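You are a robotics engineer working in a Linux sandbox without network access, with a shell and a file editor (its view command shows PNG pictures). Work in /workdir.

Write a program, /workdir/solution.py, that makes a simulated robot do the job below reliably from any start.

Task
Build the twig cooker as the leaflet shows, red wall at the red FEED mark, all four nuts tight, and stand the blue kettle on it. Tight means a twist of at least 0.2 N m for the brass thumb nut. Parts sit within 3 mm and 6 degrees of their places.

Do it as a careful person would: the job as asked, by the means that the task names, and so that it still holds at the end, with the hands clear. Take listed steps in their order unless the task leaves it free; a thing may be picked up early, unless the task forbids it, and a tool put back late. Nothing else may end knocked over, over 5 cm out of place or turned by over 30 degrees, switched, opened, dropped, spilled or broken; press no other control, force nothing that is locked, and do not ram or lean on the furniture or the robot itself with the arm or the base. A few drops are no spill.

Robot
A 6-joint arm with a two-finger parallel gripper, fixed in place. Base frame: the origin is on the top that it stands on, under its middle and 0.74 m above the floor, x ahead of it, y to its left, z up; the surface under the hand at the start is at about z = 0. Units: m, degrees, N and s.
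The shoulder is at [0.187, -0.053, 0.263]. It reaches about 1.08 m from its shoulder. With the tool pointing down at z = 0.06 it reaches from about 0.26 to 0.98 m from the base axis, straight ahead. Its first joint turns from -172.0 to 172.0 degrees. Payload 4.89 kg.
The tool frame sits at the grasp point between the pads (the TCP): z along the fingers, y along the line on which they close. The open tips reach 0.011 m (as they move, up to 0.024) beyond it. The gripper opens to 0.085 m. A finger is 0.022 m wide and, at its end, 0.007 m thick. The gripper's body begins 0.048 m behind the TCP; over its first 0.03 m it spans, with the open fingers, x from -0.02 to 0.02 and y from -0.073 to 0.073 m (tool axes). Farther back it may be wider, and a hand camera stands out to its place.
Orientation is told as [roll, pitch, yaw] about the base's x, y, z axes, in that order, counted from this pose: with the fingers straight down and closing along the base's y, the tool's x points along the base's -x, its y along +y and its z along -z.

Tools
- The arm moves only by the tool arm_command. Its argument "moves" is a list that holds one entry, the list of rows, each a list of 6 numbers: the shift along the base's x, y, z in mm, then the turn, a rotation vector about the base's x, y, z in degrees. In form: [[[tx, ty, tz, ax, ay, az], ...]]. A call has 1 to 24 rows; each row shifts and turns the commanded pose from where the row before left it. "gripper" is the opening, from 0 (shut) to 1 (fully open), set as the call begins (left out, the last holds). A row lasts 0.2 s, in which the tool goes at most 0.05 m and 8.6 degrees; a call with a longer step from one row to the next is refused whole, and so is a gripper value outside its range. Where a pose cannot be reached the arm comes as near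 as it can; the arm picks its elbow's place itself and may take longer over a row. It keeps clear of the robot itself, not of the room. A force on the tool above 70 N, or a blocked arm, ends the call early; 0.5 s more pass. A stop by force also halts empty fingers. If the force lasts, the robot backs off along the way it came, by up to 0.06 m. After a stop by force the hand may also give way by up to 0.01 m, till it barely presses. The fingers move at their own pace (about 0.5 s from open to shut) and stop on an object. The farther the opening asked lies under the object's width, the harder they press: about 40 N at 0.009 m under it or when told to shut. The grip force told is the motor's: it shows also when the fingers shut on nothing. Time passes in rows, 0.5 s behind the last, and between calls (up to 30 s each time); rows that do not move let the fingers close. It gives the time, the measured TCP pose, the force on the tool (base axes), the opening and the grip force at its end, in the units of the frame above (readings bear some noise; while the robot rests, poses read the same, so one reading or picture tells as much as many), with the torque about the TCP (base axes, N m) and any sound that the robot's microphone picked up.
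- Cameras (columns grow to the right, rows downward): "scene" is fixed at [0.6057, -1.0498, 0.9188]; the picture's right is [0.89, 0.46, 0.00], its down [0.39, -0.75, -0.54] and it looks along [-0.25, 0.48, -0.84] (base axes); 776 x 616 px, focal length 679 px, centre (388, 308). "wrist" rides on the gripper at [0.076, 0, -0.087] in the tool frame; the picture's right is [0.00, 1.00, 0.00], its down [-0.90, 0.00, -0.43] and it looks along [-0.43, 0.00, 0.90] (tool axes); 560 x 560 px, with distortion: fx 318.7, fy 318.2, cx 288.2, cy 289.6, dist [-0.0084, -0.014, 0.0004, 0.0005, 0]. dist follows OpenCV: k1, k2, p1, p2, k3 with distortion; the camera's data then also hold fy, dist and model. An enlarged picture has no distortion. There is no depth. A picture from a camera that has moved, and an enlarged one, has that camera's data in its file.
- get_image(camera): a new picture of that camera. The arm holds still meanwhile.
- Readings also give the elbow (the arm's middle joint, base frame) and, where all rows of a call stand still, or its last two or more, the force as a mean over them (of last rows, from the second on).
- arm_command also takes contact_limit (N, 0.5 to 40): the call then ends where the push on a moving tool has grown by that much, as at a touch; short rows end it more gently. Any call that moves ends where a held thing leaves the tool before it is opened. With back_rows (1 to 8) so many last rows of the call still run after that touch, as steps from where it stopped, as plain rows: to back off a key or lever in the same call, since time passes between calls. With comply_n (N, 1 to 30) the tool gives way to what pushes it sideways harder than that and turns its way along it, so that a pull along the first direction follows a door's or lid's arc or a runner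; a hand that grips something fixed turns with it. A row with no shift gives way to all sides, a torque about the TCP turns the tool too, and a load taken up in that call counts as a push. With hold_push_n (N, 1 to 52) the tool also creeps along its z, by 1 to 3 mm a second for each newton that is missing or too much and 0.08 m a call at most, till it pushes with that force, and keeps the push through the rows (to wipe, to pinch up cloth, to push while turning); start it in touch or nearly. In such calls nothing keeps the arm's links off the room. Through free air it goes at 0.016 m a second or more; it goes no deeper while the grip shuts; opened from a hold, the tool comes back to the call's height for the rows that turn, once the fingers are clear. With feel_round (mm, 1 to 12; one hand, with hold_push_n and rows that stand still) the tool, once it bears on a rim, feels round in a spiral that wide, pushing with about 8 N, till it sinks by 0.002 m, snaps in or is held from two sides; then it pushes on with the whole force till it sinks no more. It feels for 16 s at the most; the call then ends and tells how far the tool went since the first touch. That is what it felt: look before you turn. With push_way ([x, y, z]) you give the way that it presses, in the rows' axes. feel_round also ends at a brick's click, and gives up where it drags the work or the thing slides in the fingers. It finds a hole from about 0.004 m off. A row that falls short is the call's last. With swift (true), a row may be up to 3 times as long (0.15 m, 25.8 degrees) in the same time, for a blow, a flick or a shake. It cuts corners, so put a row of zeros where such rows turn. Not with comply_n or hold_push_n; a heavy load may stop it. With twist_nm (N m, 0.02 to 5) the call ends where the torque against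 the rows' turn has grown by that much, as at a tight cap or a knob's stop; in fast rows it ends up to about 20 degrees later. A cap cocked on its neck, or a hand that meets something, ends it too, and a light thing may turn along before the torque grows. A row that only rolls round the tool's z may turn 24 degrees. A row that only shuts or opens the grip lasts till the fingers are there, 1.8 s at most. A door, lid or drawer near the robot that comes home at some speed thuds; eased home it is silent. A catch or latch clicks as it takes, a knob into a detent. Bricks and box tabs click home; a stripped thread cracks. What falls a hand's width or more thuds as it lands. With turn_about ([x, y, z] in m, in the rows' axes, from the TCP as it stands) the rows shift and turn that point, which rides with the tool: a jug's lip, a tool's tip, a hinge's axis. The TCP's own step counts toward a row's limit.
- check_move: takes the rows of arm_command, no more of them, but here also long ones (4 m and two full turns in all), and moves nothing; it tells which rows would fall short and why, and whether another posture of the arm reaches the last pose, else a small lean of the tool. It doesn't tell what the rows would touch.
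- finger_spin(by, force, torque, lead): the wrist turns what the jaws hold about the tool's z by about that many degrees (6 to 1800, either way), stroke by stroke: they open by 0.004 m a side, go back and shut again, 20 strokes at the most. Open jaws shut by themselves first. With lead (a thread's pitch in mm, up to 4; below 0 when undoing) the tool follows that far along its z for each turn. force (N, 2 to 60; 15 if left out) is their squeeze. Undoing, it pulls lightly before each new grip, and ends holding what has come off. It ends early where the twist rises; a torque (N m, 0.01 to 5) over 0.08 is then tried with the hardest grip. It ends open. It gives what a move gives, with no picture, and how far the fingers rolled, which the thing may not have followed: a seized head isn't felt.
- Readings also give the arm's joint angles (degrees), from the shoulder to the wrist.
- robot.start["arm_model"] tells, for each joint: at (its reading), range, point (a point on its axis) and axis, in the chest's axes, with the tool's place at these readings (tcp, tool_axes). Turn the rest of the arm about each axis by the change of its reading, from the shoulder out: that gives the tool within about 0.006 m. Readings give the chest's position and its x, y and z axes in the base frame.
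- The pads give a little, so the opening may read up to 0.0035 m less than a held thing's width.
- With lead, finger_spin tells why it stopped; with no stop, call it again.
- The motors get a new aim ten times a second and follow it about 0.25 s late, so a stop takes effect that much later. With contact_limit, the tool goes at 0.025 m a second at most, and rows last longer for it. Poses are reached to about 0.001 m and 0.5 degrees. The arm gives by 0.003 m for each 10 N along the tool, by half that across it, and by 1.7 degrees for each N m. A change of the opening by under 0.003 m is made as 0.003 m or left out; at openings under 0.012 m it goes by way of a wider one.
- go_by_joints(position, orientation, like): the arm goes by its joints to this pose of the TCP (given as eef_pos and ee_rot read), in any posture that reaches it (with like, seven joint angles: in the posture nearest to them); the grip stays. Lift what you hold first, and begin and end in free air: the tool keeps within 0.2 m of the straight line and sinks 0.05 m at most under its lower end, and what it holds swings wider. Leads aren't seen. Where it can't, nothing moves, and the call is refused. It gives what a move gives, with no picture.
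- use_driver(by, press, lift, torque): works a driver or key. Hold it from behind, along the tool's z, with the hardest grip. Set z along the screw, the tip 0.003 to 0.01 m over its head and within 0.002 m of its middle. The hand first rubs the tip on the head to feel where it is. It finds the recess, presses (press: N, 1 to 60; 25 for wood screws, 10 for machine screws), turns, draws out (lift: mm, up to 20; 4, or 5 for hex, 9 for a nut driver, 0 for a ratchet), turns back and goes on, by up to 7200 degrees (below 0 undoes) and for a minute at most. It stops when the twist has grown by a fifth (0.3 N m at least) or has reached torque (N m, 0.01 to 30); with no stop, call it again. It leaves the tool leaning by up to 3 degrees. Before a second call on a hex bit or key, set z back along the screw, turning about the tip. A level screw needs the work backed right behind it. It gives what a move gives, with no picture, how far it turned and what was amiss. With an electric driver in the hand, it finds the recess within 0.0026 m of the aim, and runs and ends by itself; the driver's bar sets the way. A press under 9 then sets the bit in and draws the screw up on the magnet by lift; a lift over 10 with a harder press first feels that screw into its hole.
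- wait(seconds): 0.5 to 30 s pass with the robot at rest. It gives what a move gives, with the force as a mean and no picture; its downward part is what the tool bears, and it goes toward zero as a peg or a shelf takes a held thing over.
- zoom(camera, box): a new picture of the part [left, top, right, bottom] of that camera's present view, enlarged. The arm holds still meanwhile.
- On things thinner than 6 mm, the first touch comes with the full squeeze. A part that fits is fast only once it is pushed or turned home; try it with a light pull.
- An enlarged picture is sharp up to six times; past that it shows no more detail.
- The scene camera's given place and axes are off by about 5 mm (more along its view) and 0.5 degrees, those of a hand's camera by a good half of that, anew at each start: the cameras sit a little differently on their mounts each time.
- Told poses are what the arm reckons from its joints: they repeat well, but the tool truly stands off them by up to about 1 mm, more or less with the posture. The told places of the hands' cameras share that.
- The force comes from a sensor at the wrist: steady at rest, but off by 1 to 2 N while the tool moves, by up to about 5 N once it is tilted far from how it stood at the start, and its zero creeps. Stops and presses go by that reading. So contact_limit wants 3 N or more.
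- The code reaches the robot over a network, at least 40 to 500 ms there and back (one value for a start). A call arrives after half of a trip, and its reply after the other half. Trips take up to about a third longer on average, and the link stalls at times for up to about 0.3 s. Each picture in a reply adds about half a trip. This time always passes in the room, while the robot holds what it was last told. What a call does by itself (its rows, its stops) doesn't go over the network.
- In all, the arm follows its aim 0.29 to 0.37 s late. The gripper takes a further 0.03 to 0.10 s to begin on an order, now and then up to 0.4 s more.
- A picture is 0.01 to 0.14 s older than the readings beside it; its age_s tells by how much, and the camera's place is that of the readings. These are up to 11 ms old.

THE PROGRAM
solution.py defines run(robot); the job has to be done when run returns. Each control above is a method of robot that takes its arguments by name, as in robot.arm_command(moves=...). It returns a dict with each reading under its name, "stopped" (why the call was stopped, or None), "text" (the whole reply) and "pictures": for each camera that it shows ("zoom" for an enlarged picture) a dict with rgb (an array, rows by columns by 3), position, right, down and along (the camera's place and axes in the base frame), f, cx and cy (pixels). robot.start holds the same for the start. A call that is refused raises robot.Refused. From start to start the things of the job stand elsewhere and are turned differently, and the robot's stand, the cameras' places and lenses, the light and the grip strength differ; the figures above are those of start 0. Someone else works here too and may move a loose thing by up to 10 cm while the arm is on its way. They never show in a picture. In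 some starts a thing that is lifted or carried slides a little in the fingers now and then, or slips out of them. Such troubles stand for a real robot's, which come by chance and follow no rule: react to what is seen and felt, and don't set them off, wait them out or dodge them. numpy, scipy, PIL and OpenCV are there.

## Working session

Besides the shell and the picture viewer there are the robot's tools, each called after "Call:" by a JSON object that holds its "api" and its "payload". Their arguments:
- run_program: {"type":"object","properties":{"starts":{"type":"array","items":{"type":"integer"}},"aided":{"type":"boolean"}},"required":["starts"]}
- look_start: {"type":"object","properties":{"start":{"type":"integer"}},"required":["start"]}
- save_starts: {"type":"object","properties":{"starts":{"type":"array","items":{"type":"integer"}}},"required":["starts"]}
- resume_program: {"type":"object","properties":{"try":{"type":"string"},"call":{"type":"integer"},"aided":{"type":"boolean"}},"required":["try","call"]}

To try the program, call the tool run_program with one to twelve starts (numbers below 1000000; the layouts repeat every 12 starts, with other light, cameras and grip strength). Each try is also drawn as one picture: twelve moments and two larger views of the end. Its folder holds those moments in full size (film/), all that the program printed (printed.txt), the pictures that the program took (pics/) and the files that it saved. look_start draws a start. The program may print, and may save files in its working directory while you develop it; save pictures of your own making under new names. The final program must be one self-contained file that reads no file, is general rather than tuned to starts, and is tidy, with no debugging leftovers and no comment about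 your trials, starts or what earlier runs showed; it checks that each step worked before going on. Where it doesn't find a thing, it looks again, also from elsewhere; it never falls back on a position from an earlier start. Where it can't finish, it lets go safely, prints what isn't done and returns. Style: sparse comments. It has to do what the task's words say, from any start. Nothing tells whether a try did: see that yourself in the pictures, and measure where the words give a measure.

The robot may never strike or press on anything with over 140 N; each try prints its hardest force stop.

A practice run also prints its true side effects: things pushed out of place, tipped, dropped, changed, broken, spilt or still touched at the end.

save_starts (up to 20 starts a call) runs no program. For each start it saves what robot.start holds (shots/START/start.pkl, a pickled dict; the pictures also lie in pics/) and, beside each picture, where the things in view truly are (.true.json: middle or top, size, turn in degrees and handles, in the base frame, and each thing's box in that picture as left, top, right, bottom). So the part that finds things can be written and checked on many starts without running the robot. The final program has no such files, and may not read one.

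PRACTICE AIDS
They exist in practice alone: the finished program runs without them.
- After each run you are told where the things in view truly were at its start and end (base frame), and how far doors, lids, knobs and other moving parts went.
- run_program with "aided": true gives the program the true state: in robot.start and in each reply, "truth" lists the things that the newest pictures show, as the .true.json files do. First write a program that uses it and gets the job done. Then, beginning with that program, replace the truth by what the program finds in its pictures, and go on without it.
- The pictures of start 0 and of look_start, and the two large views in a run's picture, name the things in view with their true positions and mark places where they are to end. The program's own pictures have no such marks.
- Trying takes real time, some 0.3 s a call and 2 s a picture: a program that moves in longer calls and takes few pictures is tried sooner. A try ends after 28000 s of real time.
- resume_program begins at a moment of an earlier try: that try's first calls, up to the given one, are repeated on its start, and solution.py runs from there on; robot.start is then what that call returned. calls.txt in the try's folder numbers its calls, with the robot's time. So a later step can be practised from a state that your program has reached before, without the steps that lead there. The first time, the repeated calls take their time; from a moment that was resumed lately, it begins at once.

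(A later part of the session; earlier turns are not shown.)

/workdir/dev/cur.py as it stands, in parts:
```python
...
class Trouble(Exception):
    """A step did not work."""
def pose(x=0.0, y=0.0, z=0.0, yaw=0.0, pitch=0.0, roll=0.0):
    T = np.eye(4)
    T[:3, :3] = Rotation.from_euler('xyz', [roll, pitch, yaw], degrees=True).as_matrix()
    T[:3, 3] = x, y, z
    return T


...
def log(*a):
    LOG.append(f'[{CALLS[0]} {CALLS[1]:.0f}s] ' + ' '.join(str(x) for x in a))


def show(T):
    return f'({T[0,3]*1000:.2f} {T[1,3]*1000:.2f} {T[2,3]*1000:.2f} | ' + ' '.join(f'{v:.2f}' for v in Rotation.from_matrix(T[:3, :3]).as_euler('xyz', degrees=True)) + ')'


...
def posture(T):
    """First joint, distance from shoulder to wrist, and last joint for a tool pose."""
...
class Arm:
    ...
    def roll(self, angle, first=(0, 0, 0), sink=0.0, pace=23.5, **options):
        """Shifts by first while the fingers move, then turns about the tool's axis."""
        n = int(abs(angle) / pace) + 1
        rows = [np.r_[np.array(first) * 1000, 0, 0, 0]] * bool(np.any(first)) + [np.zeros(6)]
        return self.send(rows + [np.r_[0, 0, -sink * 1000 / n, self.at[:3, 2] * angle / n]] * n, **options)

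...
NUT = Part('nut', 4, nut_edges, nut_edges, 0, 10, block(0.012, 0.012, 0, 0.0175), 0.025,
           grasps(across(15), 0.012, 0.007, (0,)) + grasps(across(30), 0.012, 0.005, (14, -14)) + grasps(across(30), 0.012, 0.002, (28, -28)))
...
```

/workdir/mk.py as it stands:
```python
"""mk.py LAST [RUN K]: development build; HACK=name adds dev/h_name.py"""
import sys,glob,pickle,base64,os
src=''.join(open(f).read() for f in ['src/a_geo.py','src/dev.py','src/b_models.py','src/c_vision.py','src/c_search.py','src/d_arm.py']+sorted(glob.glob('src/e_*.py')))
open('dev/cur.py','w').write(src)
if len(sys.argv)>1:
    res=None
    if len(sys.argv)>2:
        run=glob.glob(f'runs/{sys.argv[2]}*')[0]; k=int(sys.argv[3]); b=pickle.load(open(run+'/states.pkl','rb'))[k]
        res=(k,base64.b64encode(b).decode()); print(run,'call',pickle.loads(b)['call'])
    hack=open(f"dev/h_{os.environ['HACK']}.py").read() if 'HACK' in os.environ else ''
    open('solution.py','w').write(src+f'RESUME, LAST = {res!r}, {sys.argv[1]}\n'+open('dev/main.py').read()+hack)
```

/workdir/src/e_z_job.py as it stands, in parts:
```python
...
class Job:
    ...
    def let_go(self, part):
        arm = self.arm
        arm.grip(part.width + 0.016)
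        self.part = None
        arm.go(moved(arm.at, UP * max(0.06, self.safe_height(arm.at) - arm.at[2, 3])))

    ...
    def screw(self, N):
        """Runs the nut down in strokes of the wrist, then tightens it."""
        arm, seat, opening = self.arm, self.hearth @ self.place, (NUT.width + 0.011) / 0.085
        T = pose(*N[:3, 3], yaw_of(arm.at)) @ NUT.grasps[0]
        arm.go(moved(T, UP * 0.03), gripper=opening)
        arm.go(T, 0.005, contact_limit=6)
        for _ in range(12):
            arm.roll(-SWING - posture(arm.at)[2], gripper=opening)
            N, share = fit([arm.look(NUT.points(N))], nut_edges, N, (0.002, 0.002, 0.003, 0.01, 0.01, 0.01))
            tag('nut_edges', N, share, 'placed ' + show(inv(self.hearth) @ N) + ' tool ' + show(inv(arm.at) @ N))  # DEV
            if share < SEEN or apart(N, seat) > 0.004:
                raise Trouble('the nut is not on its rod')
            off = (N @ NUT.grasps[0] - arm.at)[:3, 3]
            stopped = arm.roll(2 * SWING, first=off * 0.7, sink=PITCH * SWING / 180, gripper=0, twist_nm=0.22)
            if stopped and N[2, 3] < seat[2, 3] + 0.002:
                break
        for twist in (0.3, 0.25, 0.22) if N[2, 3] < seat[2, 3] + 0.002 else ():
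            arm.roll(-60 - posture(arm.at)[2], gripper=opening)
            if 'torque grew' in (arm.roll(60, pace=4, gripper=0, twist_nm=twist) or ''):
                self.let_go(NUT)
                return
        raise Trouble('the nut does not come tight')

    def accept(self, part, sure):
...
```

```bash
cd /workdir; grep -l -i "crack" runs/01[2-8]*/log.txt; python - <<'EOF'
import re
s=open('src/e_z_job.py').read()
old="""        for twist in (0.3, 0.25, 0.22) if N[2, 3] < seat[2, 3] + 0.002 else ():
            arm.roll(-60 - posture(arm.at)[2], gripper=opening)
            if 'torque grew' in (arm.roll(60, pace=4, gripper=0, twist_nm=twist) or ''):
                self.let_go(NUT)
                return
        raise Trouble('the nut does not come tight')
"""
new="""        if N[2, 3] > seat[2, 3] + 0.002:
            raise Trouble('the nut does not run down')
        for twist, pace in ((0.3, 4), (0.3, 10), (0.25, 10), (0.22, 10)):
            arm.roll(-60 - posture(arm.at)[2], gripper=opening)
            if 'torque grew' in (arm.roll(60, pace=pace, gripper=0, twist_nm=twist) or ''):
                self.let_go(NUT)
                return
        raise Trouble('the nut does not come tight')
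"""
assert old in s
open('src/e_z_job.py','w').write(s.replace(old,new))
EOF
cat > dev/h_shift.py <<'EOF'
def HACK(job):
    take, n = job.take, [0]

    def shifted(part, places):
        take(part, places)
        n[0] += 1
        d = [(0.05, -0.06, 0, 12), (-0.006, 0.004, 0, -2), (-0.07, 0.03, 0, -20)][(n[0] - 1) % 3]
        log('HACK true hearth', show(job.hearth), d)
        job.hearth = job.hearth @ pose(*d)
    job.take = shifted
EOF
HACK=shift python mk.py 18 015_start36 15
```

```text
runs/015_start36 call 547
```

Call:
{"api": "resume_program", "payload": {"try": "015_start36", "call": 547, "aided": true}}

```text
start 36: the program ran to its end; ended at 1439 s after 97 calls; force stops 0; side effects: none; picture: runs/019_start36/film.png
truly, at the start (base frame, m): cooker hearth middle [0.278, -0.517, 0.065], turned 85.0 degrees; grooved post middle [0.353, -0.955, 0.062], turned 62.0 degrees; grooved post middle [0.377, -0.911, 0.062], turned 62.0 degrees; grooved post middle [0.292, -0.922, 0.062], turned 62.0 degrees; grooved post middle [0.315, -0.878, 0.062], turned 62.0 degrees; feed wall middle [0.393, -0.727, 0.06], turned 86.0 degrees; vented wall middle [0.343, -0.723, 0.06], turned 86.0 degrees; vented wall middle [0.293, -0.719, 0.06], turned 86.0 degrees; vented wall middle [0.243, -0.715, 0.06], turned 86.0 degrees; ash pan middle [0.446, -0.292, 0.012], turned 84.0 degrees; fire grate middle [0.448, -0.118, 0.014], turned 95.0 degrees; top plate middle [0.239, -0.276, 0.01], turned 87.0 degrees; pot bar middle [0.493, -0.735, 0.022], turned 86.0 degrees; pot bar middle [0.444, -0.731, 0.022], turned 86.0 degrees; blue billy kettle middle [0.198, -0.107, 0.06], turned 167.0 degrees; brass thumb nut middle [0.503, -0.608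, 0.009], turned 83.0 degrees
truly, at the end (base frame, m): cooker hearth middle [0.277, -0.516, 0.065], turned 85.0 degrees; grooved post middle [0.326, -0.586, 0.062], turned -4.0 degrees; grooved post middle [0.337, -0.456, 0.062], turned 85.0 degrees; grooved post middle [0.197, -0.575, 0.062], turned 84.0 degrees; feed wall middle [0.331, -0.522, 0.062], turned 85.0 degrees; vented wall middle [0.261, -0.581, 0.062], turned 175.0 degrees; vented wall middle [0.202, -0.51, 0.062], turned 85.0 degrees; ash pan middle [0.267, -0.516, 0.024], turned 60.0 degrees; fire grate middle [0.267, -0.515, 0.044], turned 85.0 degrees; top plate middle [0.267, -0.515, 0.121], turned 85.0 degrees; pot bar middle [0.267, -0.516, 0.135], turned 85.0 degrees; pot bar middle [0.266, -0.515, 0.135], turned 175.0 degrees; blue billy kettle middle [0.268, -0.504, 0.206], turned 85.0 degrees; brass thumb nut middle [0.326, -0.586, 0.124], turned 39.0 degrees; brass thumb nut middle [0.337, -0.456, 0.124], turned 26.0 degrees; brass thumb nut middle [0.196, -0.575, 0.124], turned -168.0 degrees
```

```bash
cd /workdir; grep -n "HACK\|hearth\|TROUBLE\|NOTE\|placed" runs/019_start36/log.txt | cut -c1-220
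```

```text
4:[549 1253s] truth format [{'name': 'cooker hearth', 'centre': [0.277, -0.516, 0.065], 'size': [0.176, 0.198, 0.129], 'yaw': 85.0, 'tilt': 0, 'foot_top_z': [0.0, 0.129]}, {'name': 'grooved post', 'centre': [0.326, -0.58
16:[556 1268s] HACK true hearth (267.39 -515.57 0.26 | -0.03 0.01 84.94) (0.05, -0.06, 0, 12)
20:[560 1274s] fit closed_edges (332.59 -471.80 0.27 | -0.03 0.02 96.94) 0.14 shot 5 hearth (-0.86 -0.94 -0.01 | 0.00 -0.00 0.00)
23:[563 1280s] fit closed_edges (267.63 -515.86 0.27 | -0.03 0.01 84.74) 0.8 shot 6 spot hearth
26:[566 1283s] fit closed_edges (267.64 -516.11 0.09 | -0.03 0.01 85.04) 0.82 shot 8 hearth (-0.25 -0.04 -0.18 | 0.00 -0.00 0.30)
42:[578 1309s] fit bar_edges (267.70 -516.95 122.69 | -0.03 -0.04 85.11) 1.0 shot 10 placed (-0.86 -0.19 0.10 | 0.00 -0.05 0.07) TRUE [-0.7  1.   0.3] tilt 0
57:[588 1330s] HACK true hearth (267.64 -516.11 0.09 | -0.03 0.01 85.04) (-0.006, 0.004, 0, -2)
61:[592 1336s] fit closed_edges (264.30 -520.82 0.04 | -0.03 0.01 82.11) 0.21 shot 16 hearth (1.06 -1.05 -0.05 | -0.00 -0.00 -0.93)
64:[595 1344s] fit closed_edges (267.61 -515.86 0.10 | -0.03 0.01 85.15) 0.75 shot 17 spot hearth
67:[598 1348s] fit closed_edges (267.34 -515.88 0.14 | -0.03 0.01 85.02) 0.99 shot 19 hearth (-0.05 0.27 0.04 | -0.00 0.00 -0.13)
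85:[612 1381s] fit bar_edges (267.04 -516.10 122.87 | 0.01 0.05 175.22) 0.95 shot 21 placed (0.21 0.27 0.23 | -0.01 0.02 0.20) TRUE [-0.   0.1  0.1] tilt 0
101:[623 1403s] HACK true hearth (267.34 -515.88 0.14 | -0.03 0.01 85.02) (-0.07, 0.03, 0, -20)
105:[627 1411s] fit screwed_edges (230.12 -582.92 0.14 | -0.03 0.00 65.23) 0.07 shot 27 hearth (-0.45 1.18 0.01 | -0.00 -0.00 0.20)
108:[630 1418s] fit screwed_edges (267.61 -516.70 0.34 | -0.03 0.01 85.04) 1.0 shot 28 spot hearth
112:[634 1422s] fit screwed_edges (267.08 -516.41 0.36 | -0.03 0.01 85.07) 1.0 shot 30 hearth (0.25 0.55 0.02 | -0.00 -0.00 0.04)
124:[642 1436s] fit kettle_edges (267.07 -516.07 144.69 | -0.05 0.24 83.99) 0.89 shot 32 placed (0.30 -0.04 -2.17 | -0.02 0.22 -1.08) TRUE [-0.1  1.4  1.4] tilt 0
127:[644 1438s] END (267.08 -516.41 0.36 | -0.03 0.01 85.07) [('cooker hearth', [0.277, -0.516, 0.065], 85.0, 0), ('grooved post', [0.326, -0.586, 0.062], -4.0, 0), ('grooved post', [0.337, -0.456, 0.062], 85.0, 0), ('gr
```

```bash
cd /workdir && grep -H "TROUBLE" runs/012_*/log.txt runs/015_*/log.txt runs/016_*/log.txt | cut -c1-200; grep -H -i "left the\|slip\|thud" runs/01[2-6]_*/log.txt | cut -c1-330 | head -20
```

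```text
runs/012_start24/log.txt:[118 208s] TROUBLE the post sits badly
runs/012_start24/log.txt:[172 300s] TROUBLE the grate is not where it was
runs/012_start24/log.txt:[228 390s] TROUBLE the vented wall sits badly
runs/012_start24/log.txt:[253 437s] TROUBLE the vented wall does not go in
runs/012_start24/log.txt:[593 1064s] TROUBLE this is the other bar
runs/012_start25/log.txt:[515 1149s] TROUBLE this is the other bar
runs/012_start27/log.txt:[314 534s] TROUBLE the nut is not where it was
runs/012_start27/log.txt:[530 986s] TROUBLE this is the other bar
runs/012_start27/log.txt:[597 1091s] TROUBLE the hearth is not where it was
runs/012_start27/log.txt:[601 1094s] TROUBLE the hearth is not where it was
runs/012_start27/log.txt:[605 1096s] TROUBLE the hearth is not where it was
runs/012_start27/log.txt:[609 1098s] TROUBLE the hearth is not where it was
runs/012_start27/log.txt:[613 1101s] TROUBLE the hearth is not where it was
runs/012_start27/log.txt:[617 1103s] TROUBLE the hearth is not where it was
runs/012_start28/log.txt:[101 186s] TROUBLE stopped in row 8: the held thing left the tool; the commanded pose is now the measured one
runs/012_start28/log.txt:[508 953s] TROUBLE this is the other bar
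runs/012_start29/log.txt:[514 1177s] TROUBLE this is the other bar
runs/012_start29/log.txt:[574 1297s] TROUBLE the hearth is not where it was
runs/012_start29/log.txt:[578 1301s] TROUBLE the hearth is not where it was
runs/012_start29/log.txt:[582 1305s] TROUBLE the hearth is not where it was
runs/012_start29/log.txt:[586 1309s] TROUBLE the hearth is not where it was
runs/012_start29/log.txt:[590 1314s] TROUBLE the hearth is not where it was
runs/012_start29/log.txt:[594 1318s] TROUBLE the hearth is not where it was
runs/012_start30/log.txt:[134 272s] TROUBLE the ash pan is not where it was
runs/012_start30/log.txt:[183 365s] TROUBLE the arm did not get to [ 0.417 -0.127  0.196]: stopped in row 6: the held thing left the tool; the commanded pose is now the measured one
runs/012_start30/log.txt:[340 657s] TROUBLE the fingers missed the top plate
runs/012_start30/log.txt:[360 697s] TROUBLE the fingers missed the top plate
runs/012_start30/log.txt:[380 736s] TROUBLE the fingers missed the top plate
runs/012_start30/log.txt:[400 776s] TROUBLE the fingers missed the top plate
runs/012_start30/log.txt:[420 815s] TROUBLE the fingers missed the top plate
runs/012_start30/log.txt:[440 854s] TROUBLE the fingers missed the top plate
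runs/012_start31/log.txt:[179 355s] TROUBLE the grate is not where it was
runs/012_start31/log.txt:[349 683s] TROUBLE the arm did not get to [ 0.369 -0.398  0.028]: stopped in row 9: the force on the tool changed by as much as was asked; the commanded pose now lies on the r
runs/012_start31/log.txt:[357 701s] TROUBLE the arm did not get to [ 0.369 -0.398  0.028]: stopped in row 9: the force on the tool changed by as much as was asked; the commanded pose now lies on the r
runs/012_start31/log.txt:[552 1158s] TROUBLE this is the other bar
runs/012_start31/log.txt:[614 1270s] TROUBLE the hearth is not where it was
runs/012_start31/log.txt:[618 1273s] TROUBLE the hearth is not where it was
runs/012_start31/log.txt:[622 1276s] TROUBLE the hearth is not where it was
runs/012_start31/log.txt:[626 1280s] TROUBLE the hearth is not where it was
runs/012_start31/log.txt:[630 1283s] TROUBLE the hearth is not where it was
runs/012_start31/log.txt:[634 1287s] TROUBLE the hearth is not where it was
runs/012_start32/log.txt:[520 1015s] TROUBLE this is the other bar
runs/012_start33/log.txt:[33 70s] TROUBLE the arm did not get to [ 0.204 -0.86   0.253]: stopped in row 1: the held thing left the tool; the commanded pose is now the measured one
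runs/012_start33/log.txt:[525 1046s] TROUBLE this is the other bar
runs/012_start34/log.txt:[356 640s] TROUBLE the nut is not where it was
runs/012_start34/log.txt:[519 982s] TROUBLE this is the other bar
runs/012_start35/log.txt:[237 426s] TROUBLE the vented wall is not where it was
runs/012_start35/log.txt:[509 986s] TROUBLE this is the other bar
runs/015_start24/log.txt:[528 965s] TROUBLE this is the other bar
runs/015_start26/log.txt:[432 819s] TROUBLE the nut is not where it was
runs/015_start29/log.txt:[153 337s] TROUBLE the grate is not where it was
runs/015_start29/log.txt:[159 348s] TROUBLE the arm did not get to [0.934 0.32  0.3  ]: None
runs/015_start37/log.txt:[431 821s] TROUBLE the nut is not where it was
runs/015_start45/log.txt:[536 991s] TROUBLE this is the other bar
runs/015_start46/log.txt:[259 588s] TROUBLE the feed wall is not where it was
runs/016_start32/log.txt:[299 556s] TROUBLE the top plate is not where it was
runs/012_start28/log.txt:[101 186s]    >> arm_command stopped in row 8: the held thing left the tool; the commanded pose is now the measured one
runs/012_start28/log.txt:[101 186s] send 8 {} [ 0.3158 -0.8989  0.1438] F [ 0.5  1.3 -0.6] M [-0.2, 0.04, -0.03] w 0.0 stop stopped in row 8: the held thing left the tool; the commanded pose is now the measured one
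runs/012_start28/log.txt:[101 186s] TROUBLE stopped in row 8: the held thing left the tool; the commanded pose is now the measured one
runs/012_start30/log.txt:[183 365s]    >> arm_command heard: thud | stopped in row 6: the held thing left the tool; the commanded pose is now the measured one
runs/012_start30/log.txt:[183 365s] send 6 {} [ 0.4165 -0.127   0.1957] F [-0.2 -0.1 -0.4] M [0.01, -0.05, -0.03] w 0.0 stop stopped in row 6: the held thing left the tool; the commanded pose is now the measured one
runs/012_start30/log.txt:[183 365s] TROUBLE the arm did not get to [ 0.417 -0.127  0.196]: stopped in row 6: the held thing left the tool; the commanded pose is now the measured one
runs/012_start33/log.txt:[33 70s]    >> arm_command stopped in row 1: the held thing left the tool; the commanded pose is now the measured one
runs/012_start33/log.txt:[33 70s] send 6 {} [ 0.2037 -0.8601  0.1479] F [-0.7  0.9  0.2] M [-0.12, -0.1, -0.01] w 0.0 stop stopped in row 1: the held thing left the tool; the commanded pose is now the measured one
runs/012_start33/log.txt:[33 70s] TROUBLE the arm did not get to [ 0.204 -0.86   0.253]: stopped in row 1: the held thing left the tool; the commanded pose is now the measured one
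```

```bash
cd /workdir && python mk.py 18 && tail -12 solution.py
```

```text
        log(traceback.format_exc())
    dump()


def HACK(job):
    pass


def AFTER(job):
    pass
```

Call:
{"api": "run_program", "payload": {"starts": [100,101,102,103,104,105,106,107,108,109,110,111], "aided": true}}

```text
start 100: the program ran to its end; ended at 1310 s after 625 calls; force stops 0; side effects: none; picture: runs/020_start100/film.png
truly, at the start (base frame, m): cooker hearth middle [0.316, -0.539, 0.065], turned 83.0 degrees; grooved post middle [0.314, -0.902, 0.062], turned 100.0 degrees; grooved post middle [0.305, -0.852, 0.062], turned 100.0 degrees; grooved post middle [0.245, -0.914, 0.062], turned 100.0 degrees; grooved post middle [0.236, -0.865, 0.062], turned 100.0 degrees; feed wall middle [0.32, -0.722, 0.06], turned 85.0 degrees; vented wall middle [0.27, -0.718, 0.06], turned 85.0 degrees; vented wall middle [0.22, -0.714, 0.06], turned 85.0 degrees; vented wall middle [0.17, -0.71, 0.06], turned 85.0 degrees; ash pan middle [0.409, -0.331, 0.012], turned 91.0 degrees; fire grate middle [0.457, -0.166, 0.014], turned 82.0 degrees; top plate middle [0.226, -0.326, 0.01], turned 88.0 degrees; pot bar middle [0.42, -0.73, 0.022], turned 85.0 degrees; pot bar middle [0.371, -0.726, 0.022], turned 85.0 degrees; blue billy kettle middle [0.271, -0.122, 0.06], turned -170.0 degrees; brass thumb nut middle [0.483, -0.67, 0.009], turned 126.0 degrees
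truly, at the end (base frame, m): cooker hearth middle [0.315, -0.539, 0.065], turned 83.0 degrees; grooved post middle [0.361, -0.61, 0.062], turned 85.0 degrees; grooved post middle [0.247, -0.465, 0.062], turned 83.0 degrees; grooved post middle [0.376, -0.481, 0.062], turned 85.0 degrees; feed wall middle [0.369, -0.545, 0.062], turned 83.0 degrees; vented wall middle [0.311, -0.473, 0.062], turned 173.0 degrees; vented wall middle [0.296, -0.603, 0.062], turned 173.0 degrees; fire grate middle [0.304, -0.537, 0.044], turned 83.0 degrees; top plate middle [0.304, -0.538, 0.121], turned 83.0 degrees; pot bar middle [0.304, -0.537, 0.135], turned 83.0 degrees; pot bar middle [0.303, -0.537, 0.135], turned 173.0 degrees; blue billy kettle middle [0.305, -0.527, 0.206], turned 83.0 degrees; brass thumb nut middle [0.361, -0.61, 0.124], turned 111.0 degrees; brass thumb nut middle [0.377, -0.481, 0.124], turned 65.0 degrees; brass thumb nut middle [0.248, -0.465, 0.124], turned 61.0 degrees; brass thumb nut middle [0.232, -0.594, 0.124], turned 5.0 degrees

start 101: the program ran to its end; ended at 1372 s after 728 calls; force stops 0; side effects: none; picture: runs/020_start101/film.png
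truly, at the start (base frame, m): cooker hearth middle [0.547, 0.149, 0.065], turned 40.0 degrees; grooved post middle [0.332, -0.212, 0.062], turned 34.0 degrees; grooved post middle [0.373, -0.184, 0.062], turned 34.0 degrees; grooved post middle [0.293, -0.154, 0.062], turned 34.0 degrees; grooved post middle [0.334, -0.126, 0.062], turned 34.0 degrees; feed wall middle [0.439, -0.052, 0.06], turned 44.0 degrees; vented wall middle [0.404, -0.016, 0.06], turned 44.0 degrees; vented wall middle [0.37, 0.02, 0.06], turned 44.0 degrees; vented wall middle [0.335, 0.057, 0.06], turned 44.0 degrees; ash pan middle [0.787, 0.158, 0.012], turned 49.0 degrees; fire grate middle [0.934, 0.323, 0.014], turned 55.0 degrees; top plate middle [0.698, 0.312, 0.01], turned 39.0 degrees; pot bar middle [0.508, -0.125, 0.022], turned 44.0 degrees; pot bar middle [0.474, -0.089, 0.022], turned 44.0 degrees; blue billy kettle middle [0.755, 0.506, 0.06], turned 129.0 degrees; brass thumb nut middle [0.636, 0.032, 0.009], turned 24.0 degrees
truly, at the end (base frame, m): cooker hearth middle [0.545, 0.148, 0.065], turned 40.0 degrees; grooved post middle [0.63, 0.149, 0.062], turned -140.0 degrees; grooved post middle [0.53, 0.065, 0.062], turned 40.0 degrees; grooved post middle [0.447, 0.164, 0.062], turned 40.0 degrees; grooved post middle [0.546, 0.248, 0.062], turned 131.0 degrees; feed wall middle [0.58, 0.107, 0.062], turned 40.0 degrees; vented wall middle [0.588, 0.198, 0.062], turned -50.0 degrees; vented wall middle [0.489, 0.115, 0.062], turned -50.0 degrees; vented wall middle [0.496, 0.206, 0.062], turned 40.0 degrees; ash pan middle [0.538, 0.157, 0.024], turned 80.0 degrees; fire grate middle [0.538, 0.157, 0.044], turned 41.0 degrees; top plate middle [0.538, 0.156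, 0.121], turned 40.0 degrees; pot bar middle [0.508, -0.125, 0.022], turned 44.0 degrees; pot bar middle [0.474, -0.089, 0.022], turned 44.0 degrees; blue billy kettle middle [0.755, 0.506, 0.06], turned 129.0 degrees; brass thumb nut middle [0.546, 0.248, 0.124], turned -78.0 degrees
the arm did not get to [ 0.615 -0.013  0.189]: stopped in row 6: the held thing left the tool; the commanded pose is now the measured one; trying again
the arm did not get to [0.7   0.067 0.189]: stopped in row 6: the held thing left the tool; the commanded pose is now the measured one; trying again
the nut is not where it was; trying again
the nut is not to be found; trying again
the nut is not to be found; trying again
the nut is not to be found; trying again
the nut is not to be found; trying again
the nut is not to be found; trying again
the nut is not to be found; trying again
the nut is not to be found
^^^^^^^^^^^^^^
  File "solution.py", line 1106, in persist
    raise Trouble('giving up')
<run_path>.Trouble: giving up

start 102: the program ran to its end; ended at 1224 s after 647 calls; force stops 0; side effects: none; picture: runs/020_start102/film.png
truly, at the start (base frame, m): cooker hearth middle [0.324, -0.52, 0.065], turned 97.0 degrees; grooved post middle [0.37, -0.939, 0.062], turned 72.0 degrees; grooved post middle [0.385, -0.891, 0.062], turned 72.0 degrees; grooved post middle [0.303, -0.918, 0.062], turned 72.0 degrees; grooved post middle [0.318, -0.87, 0.062], turned 72.0 degrees; feed wall middle [0.398, -0.741, 0.06], turned 97.0 degrees; vented wall middle [0.349, -0.747, 0.06], turned 97.0 degrees; vented wall middle [0.299, -0.753, 0.06], turned 97.0 degrees; vented wall middle [0.249, -0.76, 0.06], turned 97.0 degrees; ash pan middle [0.462, -0.314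, 0.012], turned 85.0 degrees; fire grate middle [0.416, -0.128, 0.014], turned 83.0 degrees; top plate middle [0.239, -0.307, 0.01], turned 107.0 degrees; pot bar middle [0.499, -0.729, 0.022], turned 97.0 degrees; pot bar middle [0.449, -0.735, 0.022], turned 97.0 degrees; blue billy kettle middle [0.24, -0.138, 0.06], turned 179.0 degrees; brass thumb nut middle [0.472, -0.601, 0.009], turned 88.0 degrees
truly, at the end (base frame, m): cooker hearth middle [0.323, -0.519, 0.065], turned 96.0 degrees; grooved post middle [0.384, -0.578, 0.062], turned 8.0 degrees; grooved post middle [0.37, -0.448, 0.062], turned 97.0 degrees; grooved post middle [0.24, -0.463, 0.062], turned 97.0 degrees; grooved post middle [0.255, -0.592, 0.062], turned 96.0 degrees; feed wall middle [0.377, -0.514, 0.062], turned 96.0 degrees; vented wall middle [0.305, -0.456, 0.062], turned -174.0 degrees; vented wall middle [0.319, -0.586, 0.062], turned -174.0 degrees; vented wall middle [0.248, -0.527, 0.062], turned 97.0 degrees; ash pan middle [0.312, -0.521, 0.024], turned 55.0 degrees; fire grate middle [0.313, -0.52, 0.044], turned 96.0 degrees; top plate middle [0.312, -0.521, 0.121], turned -174.0 degrees; pot bar middle [0.498, -0.729, 0.022], turned 97.0 degrees; pot bar middle [0.448, -0.735, 0.022], turned 97.0 degrees; blue billy kettle middle [0.24, -0.138, 0.06], turned 179.0 degrees; brass thumb nut middle [0.384, -0.578, 0.124], turned -10.0 degrees
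stopped in row 8: the held thing left the tool; the commanded pose is now the measured one; trying again
the arm did not get to [ 0.312 -0.522  0.198]: stopped in row 5: the held thing left the tool; the commanded pose is now the measured one; trying again
the grate is not where it was; trying again
the arm did not get to [ 0.383 -0.578  0.189]: stopped in row 5: the held thing left the tool; the commanded pose is now the measured one; trying again
the nut is not in its place; trying again
the nut is not on its rod; trying again
the nut is not on its rod; trying again
the nut is not on its rod; trying again
the nut is not on its rod; trying again
the nut is not on its rod; trying again
the nut is not on its rod; trying again
the nut is not on its rod
^^^^^^^^^^^^^^
  File "solution.py", line 1106, in persist
    raise Trouble('giving up')
<run_path>.Trouble: giving up

start 103: the program ran to its end; ended at 1228 s after 674 calls; force stops 0; side effects: none; picture: runs/020_start103/film.png
truly, at the start (base frame, m): cooker hearth middle [0.323, -0.534, 0.065], turned 97.0 degrees; grooved post middle [0.426, -0.9, 0.062], turned 101.0 degrees; grooved post middle [0.416, -0.85, 0.062], turned 101.0 degrees; grooved post middle [0.357, -0.913, 0.062], turned 101.0 degrees; grooved post middle [0.347, -0.863, 0.062], turned 101.0 degrees; feed wall middle [0.378, -0.72, 0.06], turned 98.0 degrees; vented wall middle [0.329, -0.727, 0.06], turned 98.0 degrees; vented wall middle [0.279, -0.734, 0.06], turned 98.0 degrees; vented wall middle [0.23, -0.741, 0.06], turned 98.0 degrees; ash pan middle [0.441, -0.304, 0.012], turned 84.0 degrees; fire grate middle [0.46, -0.15, 0.014], turned 78.0 degrees; top plate middle [0.235, -0.319, 0.01], turned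 79.0 degrees; pot bar middle [0.479, -0.706, 0.022], turned 98.0 degrees; pot bar middle [0.429, -0.713, 0.022], turned 98.0 degrees; blue billy kettle middle [0.299, -0.125, 0.06], turned -179.0 degrees; brass thumb nut middle [0.496, -0.612, 0.009], turned 85.0 degrees
truly, at the end (base frame, m): cooker hearth middle [0.323, -0.533, 0.065], turned 97.0 degrees; grooved post middle [0.384, -0.592, 0.062], turned 99.0 degrees; grooved post middle [0.369, -0.462, 0.062], turned 97.0 degrees; grooved post middle [0.255, -0.607, 0.062], turned 97.0 degrees; feed wall middle [0.376, -0.527, 0.062], turned 96.0 degrees; vented wall middle [0.305, -0.47, 0.062], turned -173.0 degrees; vented wall middle [0.319, -0.599, 0.062], turned -173.0 degrees; ash pan middle [0.312, -0.535, 0.024], turned 50.0 degrees; fire grate middle [0.312, -0.535, 0.044], turned 97.0 degrees; top plate middle [0.312, -0.534, 0.121], turned 97.0 degrees; pot bar middle [0.312, -0.534, 0.135], turned 96.0 degrees; pot bar middle [0.312, -0.534, 0.135], turned -173.0 degrees; blue billy kettle middle [0.31, -0.524, 0.206], turned 97.0 degrees; brass thumb nut middle [0.384, -0.591, 0.124], turned 81.0 degrees; brass thumb nut middle [0.369, -0.462, 0.124], turned 64.0 degrees; brass thumb nut middle [0.255, -0.607, 0.124], turned -174.0 degrees
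the ash pan is not where it was; trying again
the arm did not get to [ 0.497 -0.613  0.19 ]: stopped in row 6: the held thing left the tool; the commanded pose is now the measured one; trying again
the nut is not where it was; trying again
the arm did not get to [ 0.479 -0.706  0.21 ]: stopped in row 6: the held thing left the tool; the commanded pose is now the measured one; trying again
the bar with its notch up is not where it was; trying again

start 104: the program ran to its end; ended at 1217 s after 630 calls; force stops 0; side effects: none; picture: runs/020_start104/film.png
truly, at the start (base frame, m): cooker hearth middle [0.296, -0.52, 0.065], turned 77.0 degrees; grooved post middle [0.38, -0.939, 0.062], turned 69.0 degrees; grooved post middle [0.398, -0.893, 0.062], turned 69.0 degrees; grooved post middle [0.314, -0.914, 0.062], turned 69.0 degrees; grooved post middle [0.332, -0.867, 0.062], turned 69.0 degrees; feed wall middle [0.379, -0.745, 0.06], turned 99.0 degrees; vented wall middle [0.33, -0.753, 0.06], turned 99.0 degrees; vented wall middle [0.28, -0.761, 0.06], turned 99.0 degrees; vented wall middle [0.231, -0.769, 0.06], turned 99.0 degrees; ash pan middle [0.43, -0.321, 0.012], turned 75.0 degrees; fire grate middle [0.419, -0.12, 0.014], turned 103.0 degrees; top plate middle [0.237, -0.3, 0.01], turned 75.0 degrees; pot bar middle [0.479, -0.728, 0.022], turned 99.0 degrees; pot bar middle [0.43, -0.736, 0.022], turned 99.0 degrees; blue billy kettle middle [0.212, -0.092, 0.06], turned -166.0 degrees; brass thumb nut middle [0.499, -0.631, 0.009], turned 87.0 degrees
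truly, at the end (base frame, m): cooker hearth middle [0.296, -0.519, 0.065], turned 77.0 degrees; grooved post middle [0.334, -0.594, 0.062], turned -12.0 degrees; grooved post middle [0.363, -0.467, 0.062], turned 77.0 degrees; grooved post middle [0.236, -0.439, 0.062], turned 78.0 degrees; grooved post middle [0.208, -0.566, 0.062], turned 77.0 degrees; feed wall middle [0.349, -0.532, 0.062], turned 77.0 degrees; vented wall middle [0.3, -0.453, 0.062], turned 167.0 degrees; vented wall middle [0.27, -0.581, 0.062], turned 167.0 degrees; vented wall middle [0.222, -0.502, 0.062], turned 77.0 degrees; ash pan middle [0.285, -0.517, 0.024], turned 47.0 degrees; fire grate middle [0.285, -0.516, 0.044], turned 77.0 degrees; top plate middle [0.286, -0.516, 0.121], turned 77.0 degrees; pot bar middle [0.285, -0.516, 0.135], turned 77.0 degrees; pot bar middle [0.286, -0.516, 0.135], turned 167.0 degrees; blue billy kettle middle [0.287, -0.505, 0.206], turned 77.0 degrees; brass thumb nut middle [0.334, -0.594, 0.124], turned 72.0 degrees
the arm did not get to [ 0.477 -0.292  0.191]: stopped in row 5: the held thing left the tool; the commanded pose is now the measured one; trying again

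start 105: the program ran to its end; ended at 1151 s after 627 calls; force stops 0; side effects: none; picture: runs/020_start105/film.png
truly, at the start (base frame, m): cooker hearth middle [0.289, -0.531, 0.065], turned 104.0 degrees; grooved post middle [0.281, -0.898, 0.062], turned 99.0 degrees; grooved post middle [0.273, -0.849, 0.062], turned 99.0 degrees; grooved post middle [0.212, -0.909, 0.062], turned 99.0 degrees; grooved post middle [0.204, -0.86, 0.062], turned 99.0 degrees; feed wall middle [0.345, -0.735, 0.06], turned 83.0 degrees; vented wall middle [0.295, -0.728, 0.06], turned 83.0 degrees; vented wall middle [0.246, -0.722, 0.06], turned 83.0 degrees; vented wall middle [0.196, -0.715, 0.06], turned 83.0 degrees; ash pan middle [0.4, -0.316, 0.012], turned 90.0 degrees; fire grate middle [0.435, -0.122, 0.014], turned 79.0 degrees; top plate middle [0.227, -0.301, 0.01], turned 73.0 degrees; pot bar middle [0.445, -0.748, 0.022], turned 83.0 degrees; pot bar middle [0.395, -0.741, 0.022], turned 83.0 degrees; blue billy kettle middle [0.231, -0.085, 0.06], turned 153.0 degrees; brass thumb nut middle [0.469, -0.635, 0.009], turned 87.0 degrees
truly, at the end (base frame, m): cooker hearth middle [0.288, -0.53, 0.065], turned 104.0 degrees; grooved post middle [0.356, -0.581, 0.062], turned 104.0 degrees; grooved post middle [0.326, -0.455, 0.062], turned 104.0 degrees; grooved post middle [0.23, -0.612, 0.062], turned 103.0 degrees; feed wall middle [0.341, -0.518, 0.062], turned 103.0 degrees; vented wall middle [0.262, -0.47, 0.062], turned 13.0 degrees; vented wall middle [0.292, -0.596, 0.062], turned 14.0 degrees; ash pan middle [0.276, -0.533, 0.024], turned 64.0 degrees; fire grate middle [0.277, -0.533, 0.044], turned 98.0 degrees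; top plate middle [0.278, -0.533, 0.121], turned 14.0 degrees; pot bar middle [0.277, -0.534, 0.135], turned 104.0 degrees; pot bar middle [0.278, -0.534, 0.135], turned 14.0 degrees; blue billy kettle middle [0.275, -0.521, 0.206], turned 104.0 degrees; brass thumb nut middle [0.356, -0.581, 0.124], turned 70.0 degrees; brass thumb nut middle [0.325, -0.455, 0.124], turned 75.0 degrees; brass thumb nut middle [0.199, -0.485, 0.124], turned 50.0 degrees

start 106: the program ran to its end; ended at 1196 s after 646 calls; force stops 0; side effects: none; picture: runs/020_start106/film.png
truly, at the start (base frame, m): cooker hearth middle [0.293, -0.542, 0.065], turned 85.0 degrees; grooved post middle [0.319, -0.915, 0.062], turned 97.0 degrees; grooved post middle [0.313, -0.866, 0.062], turned 97.0 degrees; grooved post middle [0.25, -0.924, 0.062], turned 97.0 degrees; grooved post middle [0.243, -0.875, 0.062], turned 97.0 degrees; feed wall middle [0.361, -0.732, 0.06], turned 103.0 degrees; vented wall middle [0.312, -0.743, 0.06], turned 103.0 degrees; vented wall middle [0.263, -0.754, 0.06], turned 103.0 degrees; vented wall middle [0.215, -0.765, 0.06], turned 103.0 degrees; ash pan middle [0.42, -0.311, 0.012], turned 102.0 degrees; fire grate middle [0.456, -0.132, 0.014], turned 76.0 degrees; top plate middle [0.246, -0.288, 0.01], turned 95.0 degrees; pot bar middle [0.46, -0.71, 0.022], turned 103.0 degrees; pot bar middle [0.411, -0.721, 0.022], turned 103.0 degrees; blue billy kettle middle [0.198, -0.089, 0.06], turned -158.0 degrees; brass thumb nut middle [0.46, -0.611, 0.009], turned 82.0 degrees
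truly, at the end (base frame, m): cooker hearth middle [0.293, -0.541, 0.065], turned 85.0 degrees; grooved post middle [0.341, -0.61, 0.062], turned 86.0 degrees; grooved post middle [0.353, -0.481, 0.062], turned 85.0 degrees; grooved post middle [0.211, -0.599, 0.062], turned 85.0 degrees; feed wall middle [0.347, -0.546, 0.062], turned 85.0 degrees; vented wall middle [0.277, -0.604, 0.062], turned 175.0 degrees; ash pan middle [0.282, -0.54, 0.024], turned 75.0 degrees; fire grate middle [0.282, -0.54, 0.044], turned 84.0 degrees; top plate middle [0.282, -0.541, 0.121], turned 85.0 degrees; pot bar middle [0.282, -0.54, 0.135], turned 85.0 degrees; pot bar middle [0.282, -0.541, 0.135], turned 175.0 degrees; blue billy kettle middle [0.282, -0.529, 0.206], turned 84.0 degrees; brass thumb nut middle [0.341, -0.611, 0.124], turned 68.0 degrees; brass thumb nut middle [0.352, -0.481, 0.124], turned 67.0 degrees; brass thumb nut middle [0.223, -0.469, 0.124], turned 171.0 degrees; brass thumb nut middle [0.211, -0.599, 0.124], turned 50.0 degrees

start 107: the program ran to its end; ended at 773 s after 444 calls; force stops 0; side effects: none; picture: runs/020_start107/film.png
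truly, at the start (base frame, m): cooker hearth middle [0.305, -0.512, 0.065], turned 115.0 degrees; grooved post middle [0.371, -0.902, 0.062], turned 117.0 degrees; grooved post middle [0.348, -0.857, 0.062], turned 117.0 degrees; grooved post middle [0.308, -0.934, 0.062], turned 117.0 degrees; grooved post middle [0.286, -0.889, 0.062], turned 117.0 degrees; feed wall middle [0.343, -0.736, 0.06], turned 94.0 degrees; vented wall middle [0.293, -0.74, 0.06], turned 94.0 degrees; vented wall middle [0.244, -0.744, 0.06], turned 94.0 degrees; vented wall middle [0.194, -0.748, 0.06], turned 94.0 degrees; ash pan middle [0.44, -0.315, 0.012], turned 90.0 degrees; fire grate middle [0.456, -0.174, 0.014], turned 81.0 degrees; top plate middle [0.255, -0.282, 0.01], turned 96.0 degrees; pot bar middle [0.444, -0.728, 0.022], turned 94.0 degrees; pot bar middle [0.394, -0.732, 0.022], turned 94.0 degrees; blue billy kettle middle [0.214, -0.095, 0.06], turned 160.0 degrees; brass thumb nut middle [0.494, -0.617, 0.009], turned 97.0 degrees
truly, at the end (base frame, m): cooker hearth middle [0.305, -0.512, 0.065], turned 115.0 degrees; grooved post middle [0.326, -0.431, 0.062], turned 116.0 degrees; grooved post middle [0.265, -0.603, 0.062], turned 119.0 degrees; grooved post middle [0.382, -0.548, 0.062], turned 116.0 degrees; grooved post middle [0.209, -0.486, 0.062], turned 112.0 degrees; feed wall middle [0.345, -0.736, 0.06], turned 94.0 degrees; vented wall middle [0.19, -0.565, 0.009], turned -155.0 degrees; vented wall middle [0.236, -0.545, 0.067], turned 115.0 degrees; vented wall middle [0.195, -0.748, 0.06], turned 94.0 degrees; ash pan middle [0.295, -0.518, 0.024], turned 59.0 degrees; fire grate middle [0.297, -0.518, 0.044], turned 111.0 degrees;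 top plate middle [0.255, -0.282, 0.01], turned 96.0 degrees; pot bar middle [0.445, -0.728, 0.022], turned 94.0 degrees; pot bar middle [0.395, -0.732, 0.022], turned 94.0 degrees; blue billy kettle middle [0.214, -0.095, 0.06], turned 160.0 degrees; brass thumb nut middle [0.494, -0.617, 0.009], turned 97.0 degrees
the vented wall does not go in; trying again
the vented wall does not go in; trying again
the vented wall is not in its place; trying again
stopped in row 8: the held thing left the tool; the commanded pose is now the measured one; trying again
the vented wall is not in its place; trying again
the vented wall is not in its place; trying again
the vented wall is not in its place; trying again
the vented wall is not in its place; trying again
the vented wall is not in its place
^^^^^^^^^^^^^^
  File "solution.py", line 1106, in persist
    raise Trouble('giving up')
<run_path>.Trouble: giving up

start 108: the program ran to its end; ended at 1489 s after 788 calls; force stops 0; side effects: none; picture: runs/020_start108/film.png
truly, at the start (base frame, m): cooker hearth middle [0.278, -0.517, 0.065], turned 85.0 degrees; grooved post middle [0.353, -0.955, 0.062], turned 62.0 degrees; grooved post middle [0.377, -0.911, 0.062], turned 62.0 degrees; grooved post middle [0.292, -0.922, 0.062], turned 62.0 degrees; grooved post middle [0.315, -0.878, 0.062], turned 62.0 degrees; feed wall middle [0.393, -0.727, 0.06], turned 86.0 degrees; vented wall middle [0.343, -0.723, 0.06], turned 86.0 degrees; vented wall middle [0.293, -0.719, 0.06], turned 86.0 degrees; vented wall middle [0.243, -0.715, 0.06], turned 86.0 degrees; ash pan middle [0.446, -0.292, 0.012], turned 84.0 degrees; fire grate middle [0.448, -0.118, 0.014], turned 95.0 degrees; top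 plate middle [0.239, -0.276, 0.01], turned 87.0 degrees; pot bar middle [0.493, -0.735, 0.022], turned 86.0 degrees; pot bar middle [0.444, -0.731, 0.022], turned 86.0 degrees; blue billy kettle middle [0.198, -0.107, 0.06], turned 167.0 degrees; brass thumb nut middle [0.503, -0.608, 0.009], turned 83.0 degrees
truly, at the end (base frame, m): cooker hearth middle [0.277, -0.516, 0.065], turned 85.0 degrees; grooved post middle [0.326, -0.586, 0.062], turned -5.0 degrees; grooved post middle [0.337, -0.456, 0.062], turned 86.0 degrees; grooved post middle [0.207, -0.445, 0.062], turned 84.0 degrees; grooved post middle [0.196, -0.574, 0.062], turned 85.0 degrees; vented wall middle [0.273, -0.451, 0.062], turned 175.0 degrees; vented wall middle [0.262, -0.58, 0.062], turned 175.0 degrees; ash pan middle [0.266, -0.515, 0.024], turned 59.0 degrees; fire grate middle [0.267, -0.515, 0.044], turned 85.0 degrees; top plate middle [0.267, -0.515, 0.121], turned 85.0 degrees; pot bar middle [0.493, -0.735, 0.022], turned 86.0 degrees; pot bar middle [0.443, -0.731, 0.022], turned 86.0 degrees; blue billy kettle middle [0.198, -0.107, 0.06], turned 167.0 degrees; brass thumb nut middle [0.337, -0.456, 0.124], turned 42.0 degrees; brass thumb nut middle [0.207, -0.445, 0.124], turned 19.0 degrees; brass thumb nut middle [0.196, -0.574, 0.124], turned -172.0 degrees
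stopped in row 8: the held thing left the tool; the commanded pose is now the measured one; trying again
the nut is not where it was; trying again
the nut is not to be found; trying again
the nut is not to be found; trying again
the nut is not where it was; trying again
the nut is not to be found; trying again
the nut is not to be found; trying again
the nut is not to be found; trying again
the nut is not to be found; trying again
the nut is not to be found; trying again
the nut is not to be found
^^^^^^^^^^^^^^
  File "solution.py", line 1106, in persist
    raise Trouble('giving up')
<run_path>.Trouble: giving up

start 109: the program ran to its end; ended at 1291 s after 635 calls; force stops 0; side effects: none; picture: runs/020_start109/film.png
truly, at the start (base frame, m): cooker hearth middle [0.309, -0.528, 0.065], turned 75.0 degrees; grooved post middle [0.358, -0.946, 0.062], turned 81.0 degrees; grooved post middle [0.366, -0.897, 0.062], turned 81.0 degrees; grooved post middle [0.289, -0.936, 0.062], turned 81.0 degrees; grooved post middle [0.297, -0.886, 0.062], turned 81.0 degrees; feed wall middle [0.385, -0.761, 0.06], turned 92.0 degrees; vented wall middle [0.335, -0.763, 0.06], turned 92.0 degrees; vented wall middle [0.285, -0.764, 0.06], turned 92.0 degrees; vented wall middle [0.235, -0.766, 0.06], turned 92.0 degrees; ash pan middle [0.429, -0.313, 0.012], turned 73.0 degrees; fire grate middle [0.429, -0.127, 0.014], turned 85.0 degrees; top plate middle [0.261, -0.284, 0.01], turned 92.0 degrees; pot bar middle [0.486, -0.758, 0.022], turned 92.0 degrees; pot bar middle [0.436, -0.76, 0.022], turned 92.0 degrees; blue billy kettle middle [0.25, -0.092, 0.06], turned 161.0 degrees; brass thumb nut middle [0.496, -0.598, 0.009], turned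 87.0 degrees
truly, at the end (base frame, m): cooker hearth middle [0.309, -0.527, 0.065], turned 75.0 degrees; grooved post middle [0.343, -0.604, 0.062], turned -17.0 degrees; grooved post middle [0.377, -0.479, 0.062], turned 72.0 degrees; grooved post middle [0.218, -0.57, 0.062], turned 75.0 degrees; feed wall middle [0.36, -0.541, 0.062], turned 75.0 degrees; vented wall middle [0.28, -0.587, 0.062], turned 165.0 degrees; ash pan middle [0.298, -0.524, 0.024], turned 46.0 degrees; fire grate middle [0.298, -0.524, 0.044], turned 75.0 degrees; top plate middle [0.299, -0.524, 0.121], turned 75.0 degrees; pot bar middle [0.298, -0.525, 0.135], turned 75.0 degrees; pot bar middle [0.298, -0.524, 0.135], turned 165.0 degrees; blue billy kettle middle [0.301, -0.514, 0.206], turned 75.0 degrees; brass thumb nut middle [0.344, -0.604, 0.124], turned 48.0 degrees; brass thumb nut middle [0.378, -0.479, 0.124], turned 51.0 degrees; brass thumb nut middle [0.252, -0.445, 0.124], turned 74.0 degrees; brass thumb nut middle [0.218, -0.57, 0.124], turned 6.0 degrees

start 110: the program ran to its end; ended at 1146 s after 618 calls; force stops 0; side effects: none; picture: runs/020_start110/film.png
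truly, at the start (base frame, m): cooker hearth middle [0.506, -0.31, 0.065], turned 8.0 degrees; grooved post middle [0.083, -0.489, 0.062], turned 9.0 degrees; grooved post middle [0.133, -0.481, 0.062], turned 9.0 degrees; grooved post middle [0.072, -0.42, 0.062], turned 9.0 degrees; grooved post middle [0.121, -0.412, 0.062], turned 9.0 degrees; feed wall middle [0.241, -0.401, 0.06], turned 3.0 degrees; vented wall middle [0.238, -0.351, 0.06], turned 3.0 degrees; vented wall middle [0.235, -0.302, 0.06], turned 3.0 degrees; vented wall middle [0.232, -0.252, 0.06], turned 3.0 degrees; ash pan middle [0.684, -0.443, 0.012], turned 2.0 degrees; fire grate middle [0.835, -0.45, 0.014], turned 12.0 degrees; top plate middle [0.713, -0.235, 0.01], turned -1.0 degrees; pot bar middle [0.246, -0.502, 0.022], turned 3.0 degrees; pot bar middle [0.243, -0.452, 0.022], turned 3.0 degrees; blue billy kettle middle [0.89, -0.28, 0.06], turned 72.0 degrees; brass thumb nut middle [0.36, -0.416, 0.009], turned 6.0 degrees
truly, at the end (base frame, m): cooker hearth middle [0.505, -0.309, 0.065], turned 8.0 degrees; grooved post middle [0.578, -0.353, 0.062], turned 97.0 degrees; grooved post middle [0.449, -0.372, 0.062], turned 8.0 degrees; grooved post middle [0.558, -0.225, 0.062], turned 9.0 degrees; feed wall middle [0.514, -0.362, 0.062], turned 9.0 degrees; vented wall middle [0.568, -0.289, 0.062], turned -82.0 degrees; vented wall middle [0.439, -0.308, 0.062], turned -81.0 degrees; top plate middle [0.504, -0.298, 0.121], turned 8.0 degrees; pot bar middle [0.504, -0.298, 0.135], turned 9.0 degrees; pot bar middle [0.504, -0.298, 0.135], turned -81.0 degrees; blue billy kettle middle [0.514, -0.297, 0.206], turned 8.0 degrees; brass thumb nut middle [0.43, -0.243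, 0.124], turned -40.0 degrees; brass thumb nut middle [0.558, -0.224, 0.124], turned -81.0 degrees; brass thumb nut middle [0.577, -0.353, 0.124], turned -35.0 degrees; brass thumb nut middle [0.449, -0.372, 0.124], turned -64.0 degrees; cooker leaflet middle [0.618, 0.017, 0.133], turned 3.0 degrees
this is the other bar; trying again

start 111: the program ran to its end; ended at 1138 s after 615 calls; force stops 0; side effects: none; picture: runs/020_start111/film.png
truly, at the start (base frame, m): cooker hearth middle [0.554, 0.098, 0.065], turned 46.0 degrees; grooved post middle [0.329, -0.225, 0.062], turned 49.0 degrees; grooved post middle [0.362, -0.187, 0.062], turned 49.0 degrees; grooved post middle [0.276, -0.179, 0.062], turned 49.0 degrees; grooved post middle [0.309, -0.141, 0.062], turned 49.0 degrees; feed wall middle [0.419, -0.069, 0.06], turned 37.0 degrees; vented wall middle [0.389, -0.029, 0.06], turned 37.0 degrees; vented wall middle [0.359, 0.011, 0.06], turned 37.0 degrees; vented wall middle [0.329, 0.051, 0.06], turned 37.0 degrees; ash pan middle [0.821, 0.165, 0.012], turned 49.0 degrees; fire grate middle [0.872, 0.337, 0.014], turned 20.0 degrees; top plate middle [0.66, 0.303, 0.01], turned 48.0 degrees; pot bar middle [0.48, -0.15, 0.022], turned 37.0 degrees; pot bar middle [0.45, -0.11, 0.022], turned 37.0 degrees; blue billy kettle middle [0.728, 0.49, 0.06], turned 135.0 degrees; brass thumb nut middle [0.606, -0.088, 0.009], turned 35.0 degrees
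truly, at the end (base frame, m): cooker hearth middle [0.553, 0.098, 0.065], turned 46.0 degrees; grooved post middle [0.637, 0.107, 0.062], turned 136.0 degrees; grooved post middle [0.547, 0.013, 0.062], turned 46.0 degrees; grooved post middle [0.543, 0.197, 0.062], turned 136.0 degrees; feed wall middle [0.592, 0.06, 0.062], turned 46.0 degrees; vented wall middle [0.59, 0.152, 0.062], turned -44.0 degrees; vented wall middle [0.501, 0.058, 0.062], turned -44.0 degrees; vented wall middle [0.497, 0.15, 0.062], turned 47.0 degrees; ash pan middle [0.545, 0.105, 0.024], turned 19.0 degrees; fire grate middle [0.545, 0.105, 0.044], turned 46.0 degrees; top plate middle [0.544, 0.105, 0.121], turned 46.0 degrees; pot bar middle [0.545, 0.105, 0.135], turned 46.0 degrees; pot bar middle [0.545, 0.105, 0.135], turned -44.0 degrees; blue billy kettle middle [0.552, 0.112, 0.206], turned 47.0 degrees; brass thumb nut middle [0.453, 0.103, 0.124], turned 20.0 degrees; brass thumb nut middle [0.543, 0.197, 0.124], turned 140.0 degrees
```

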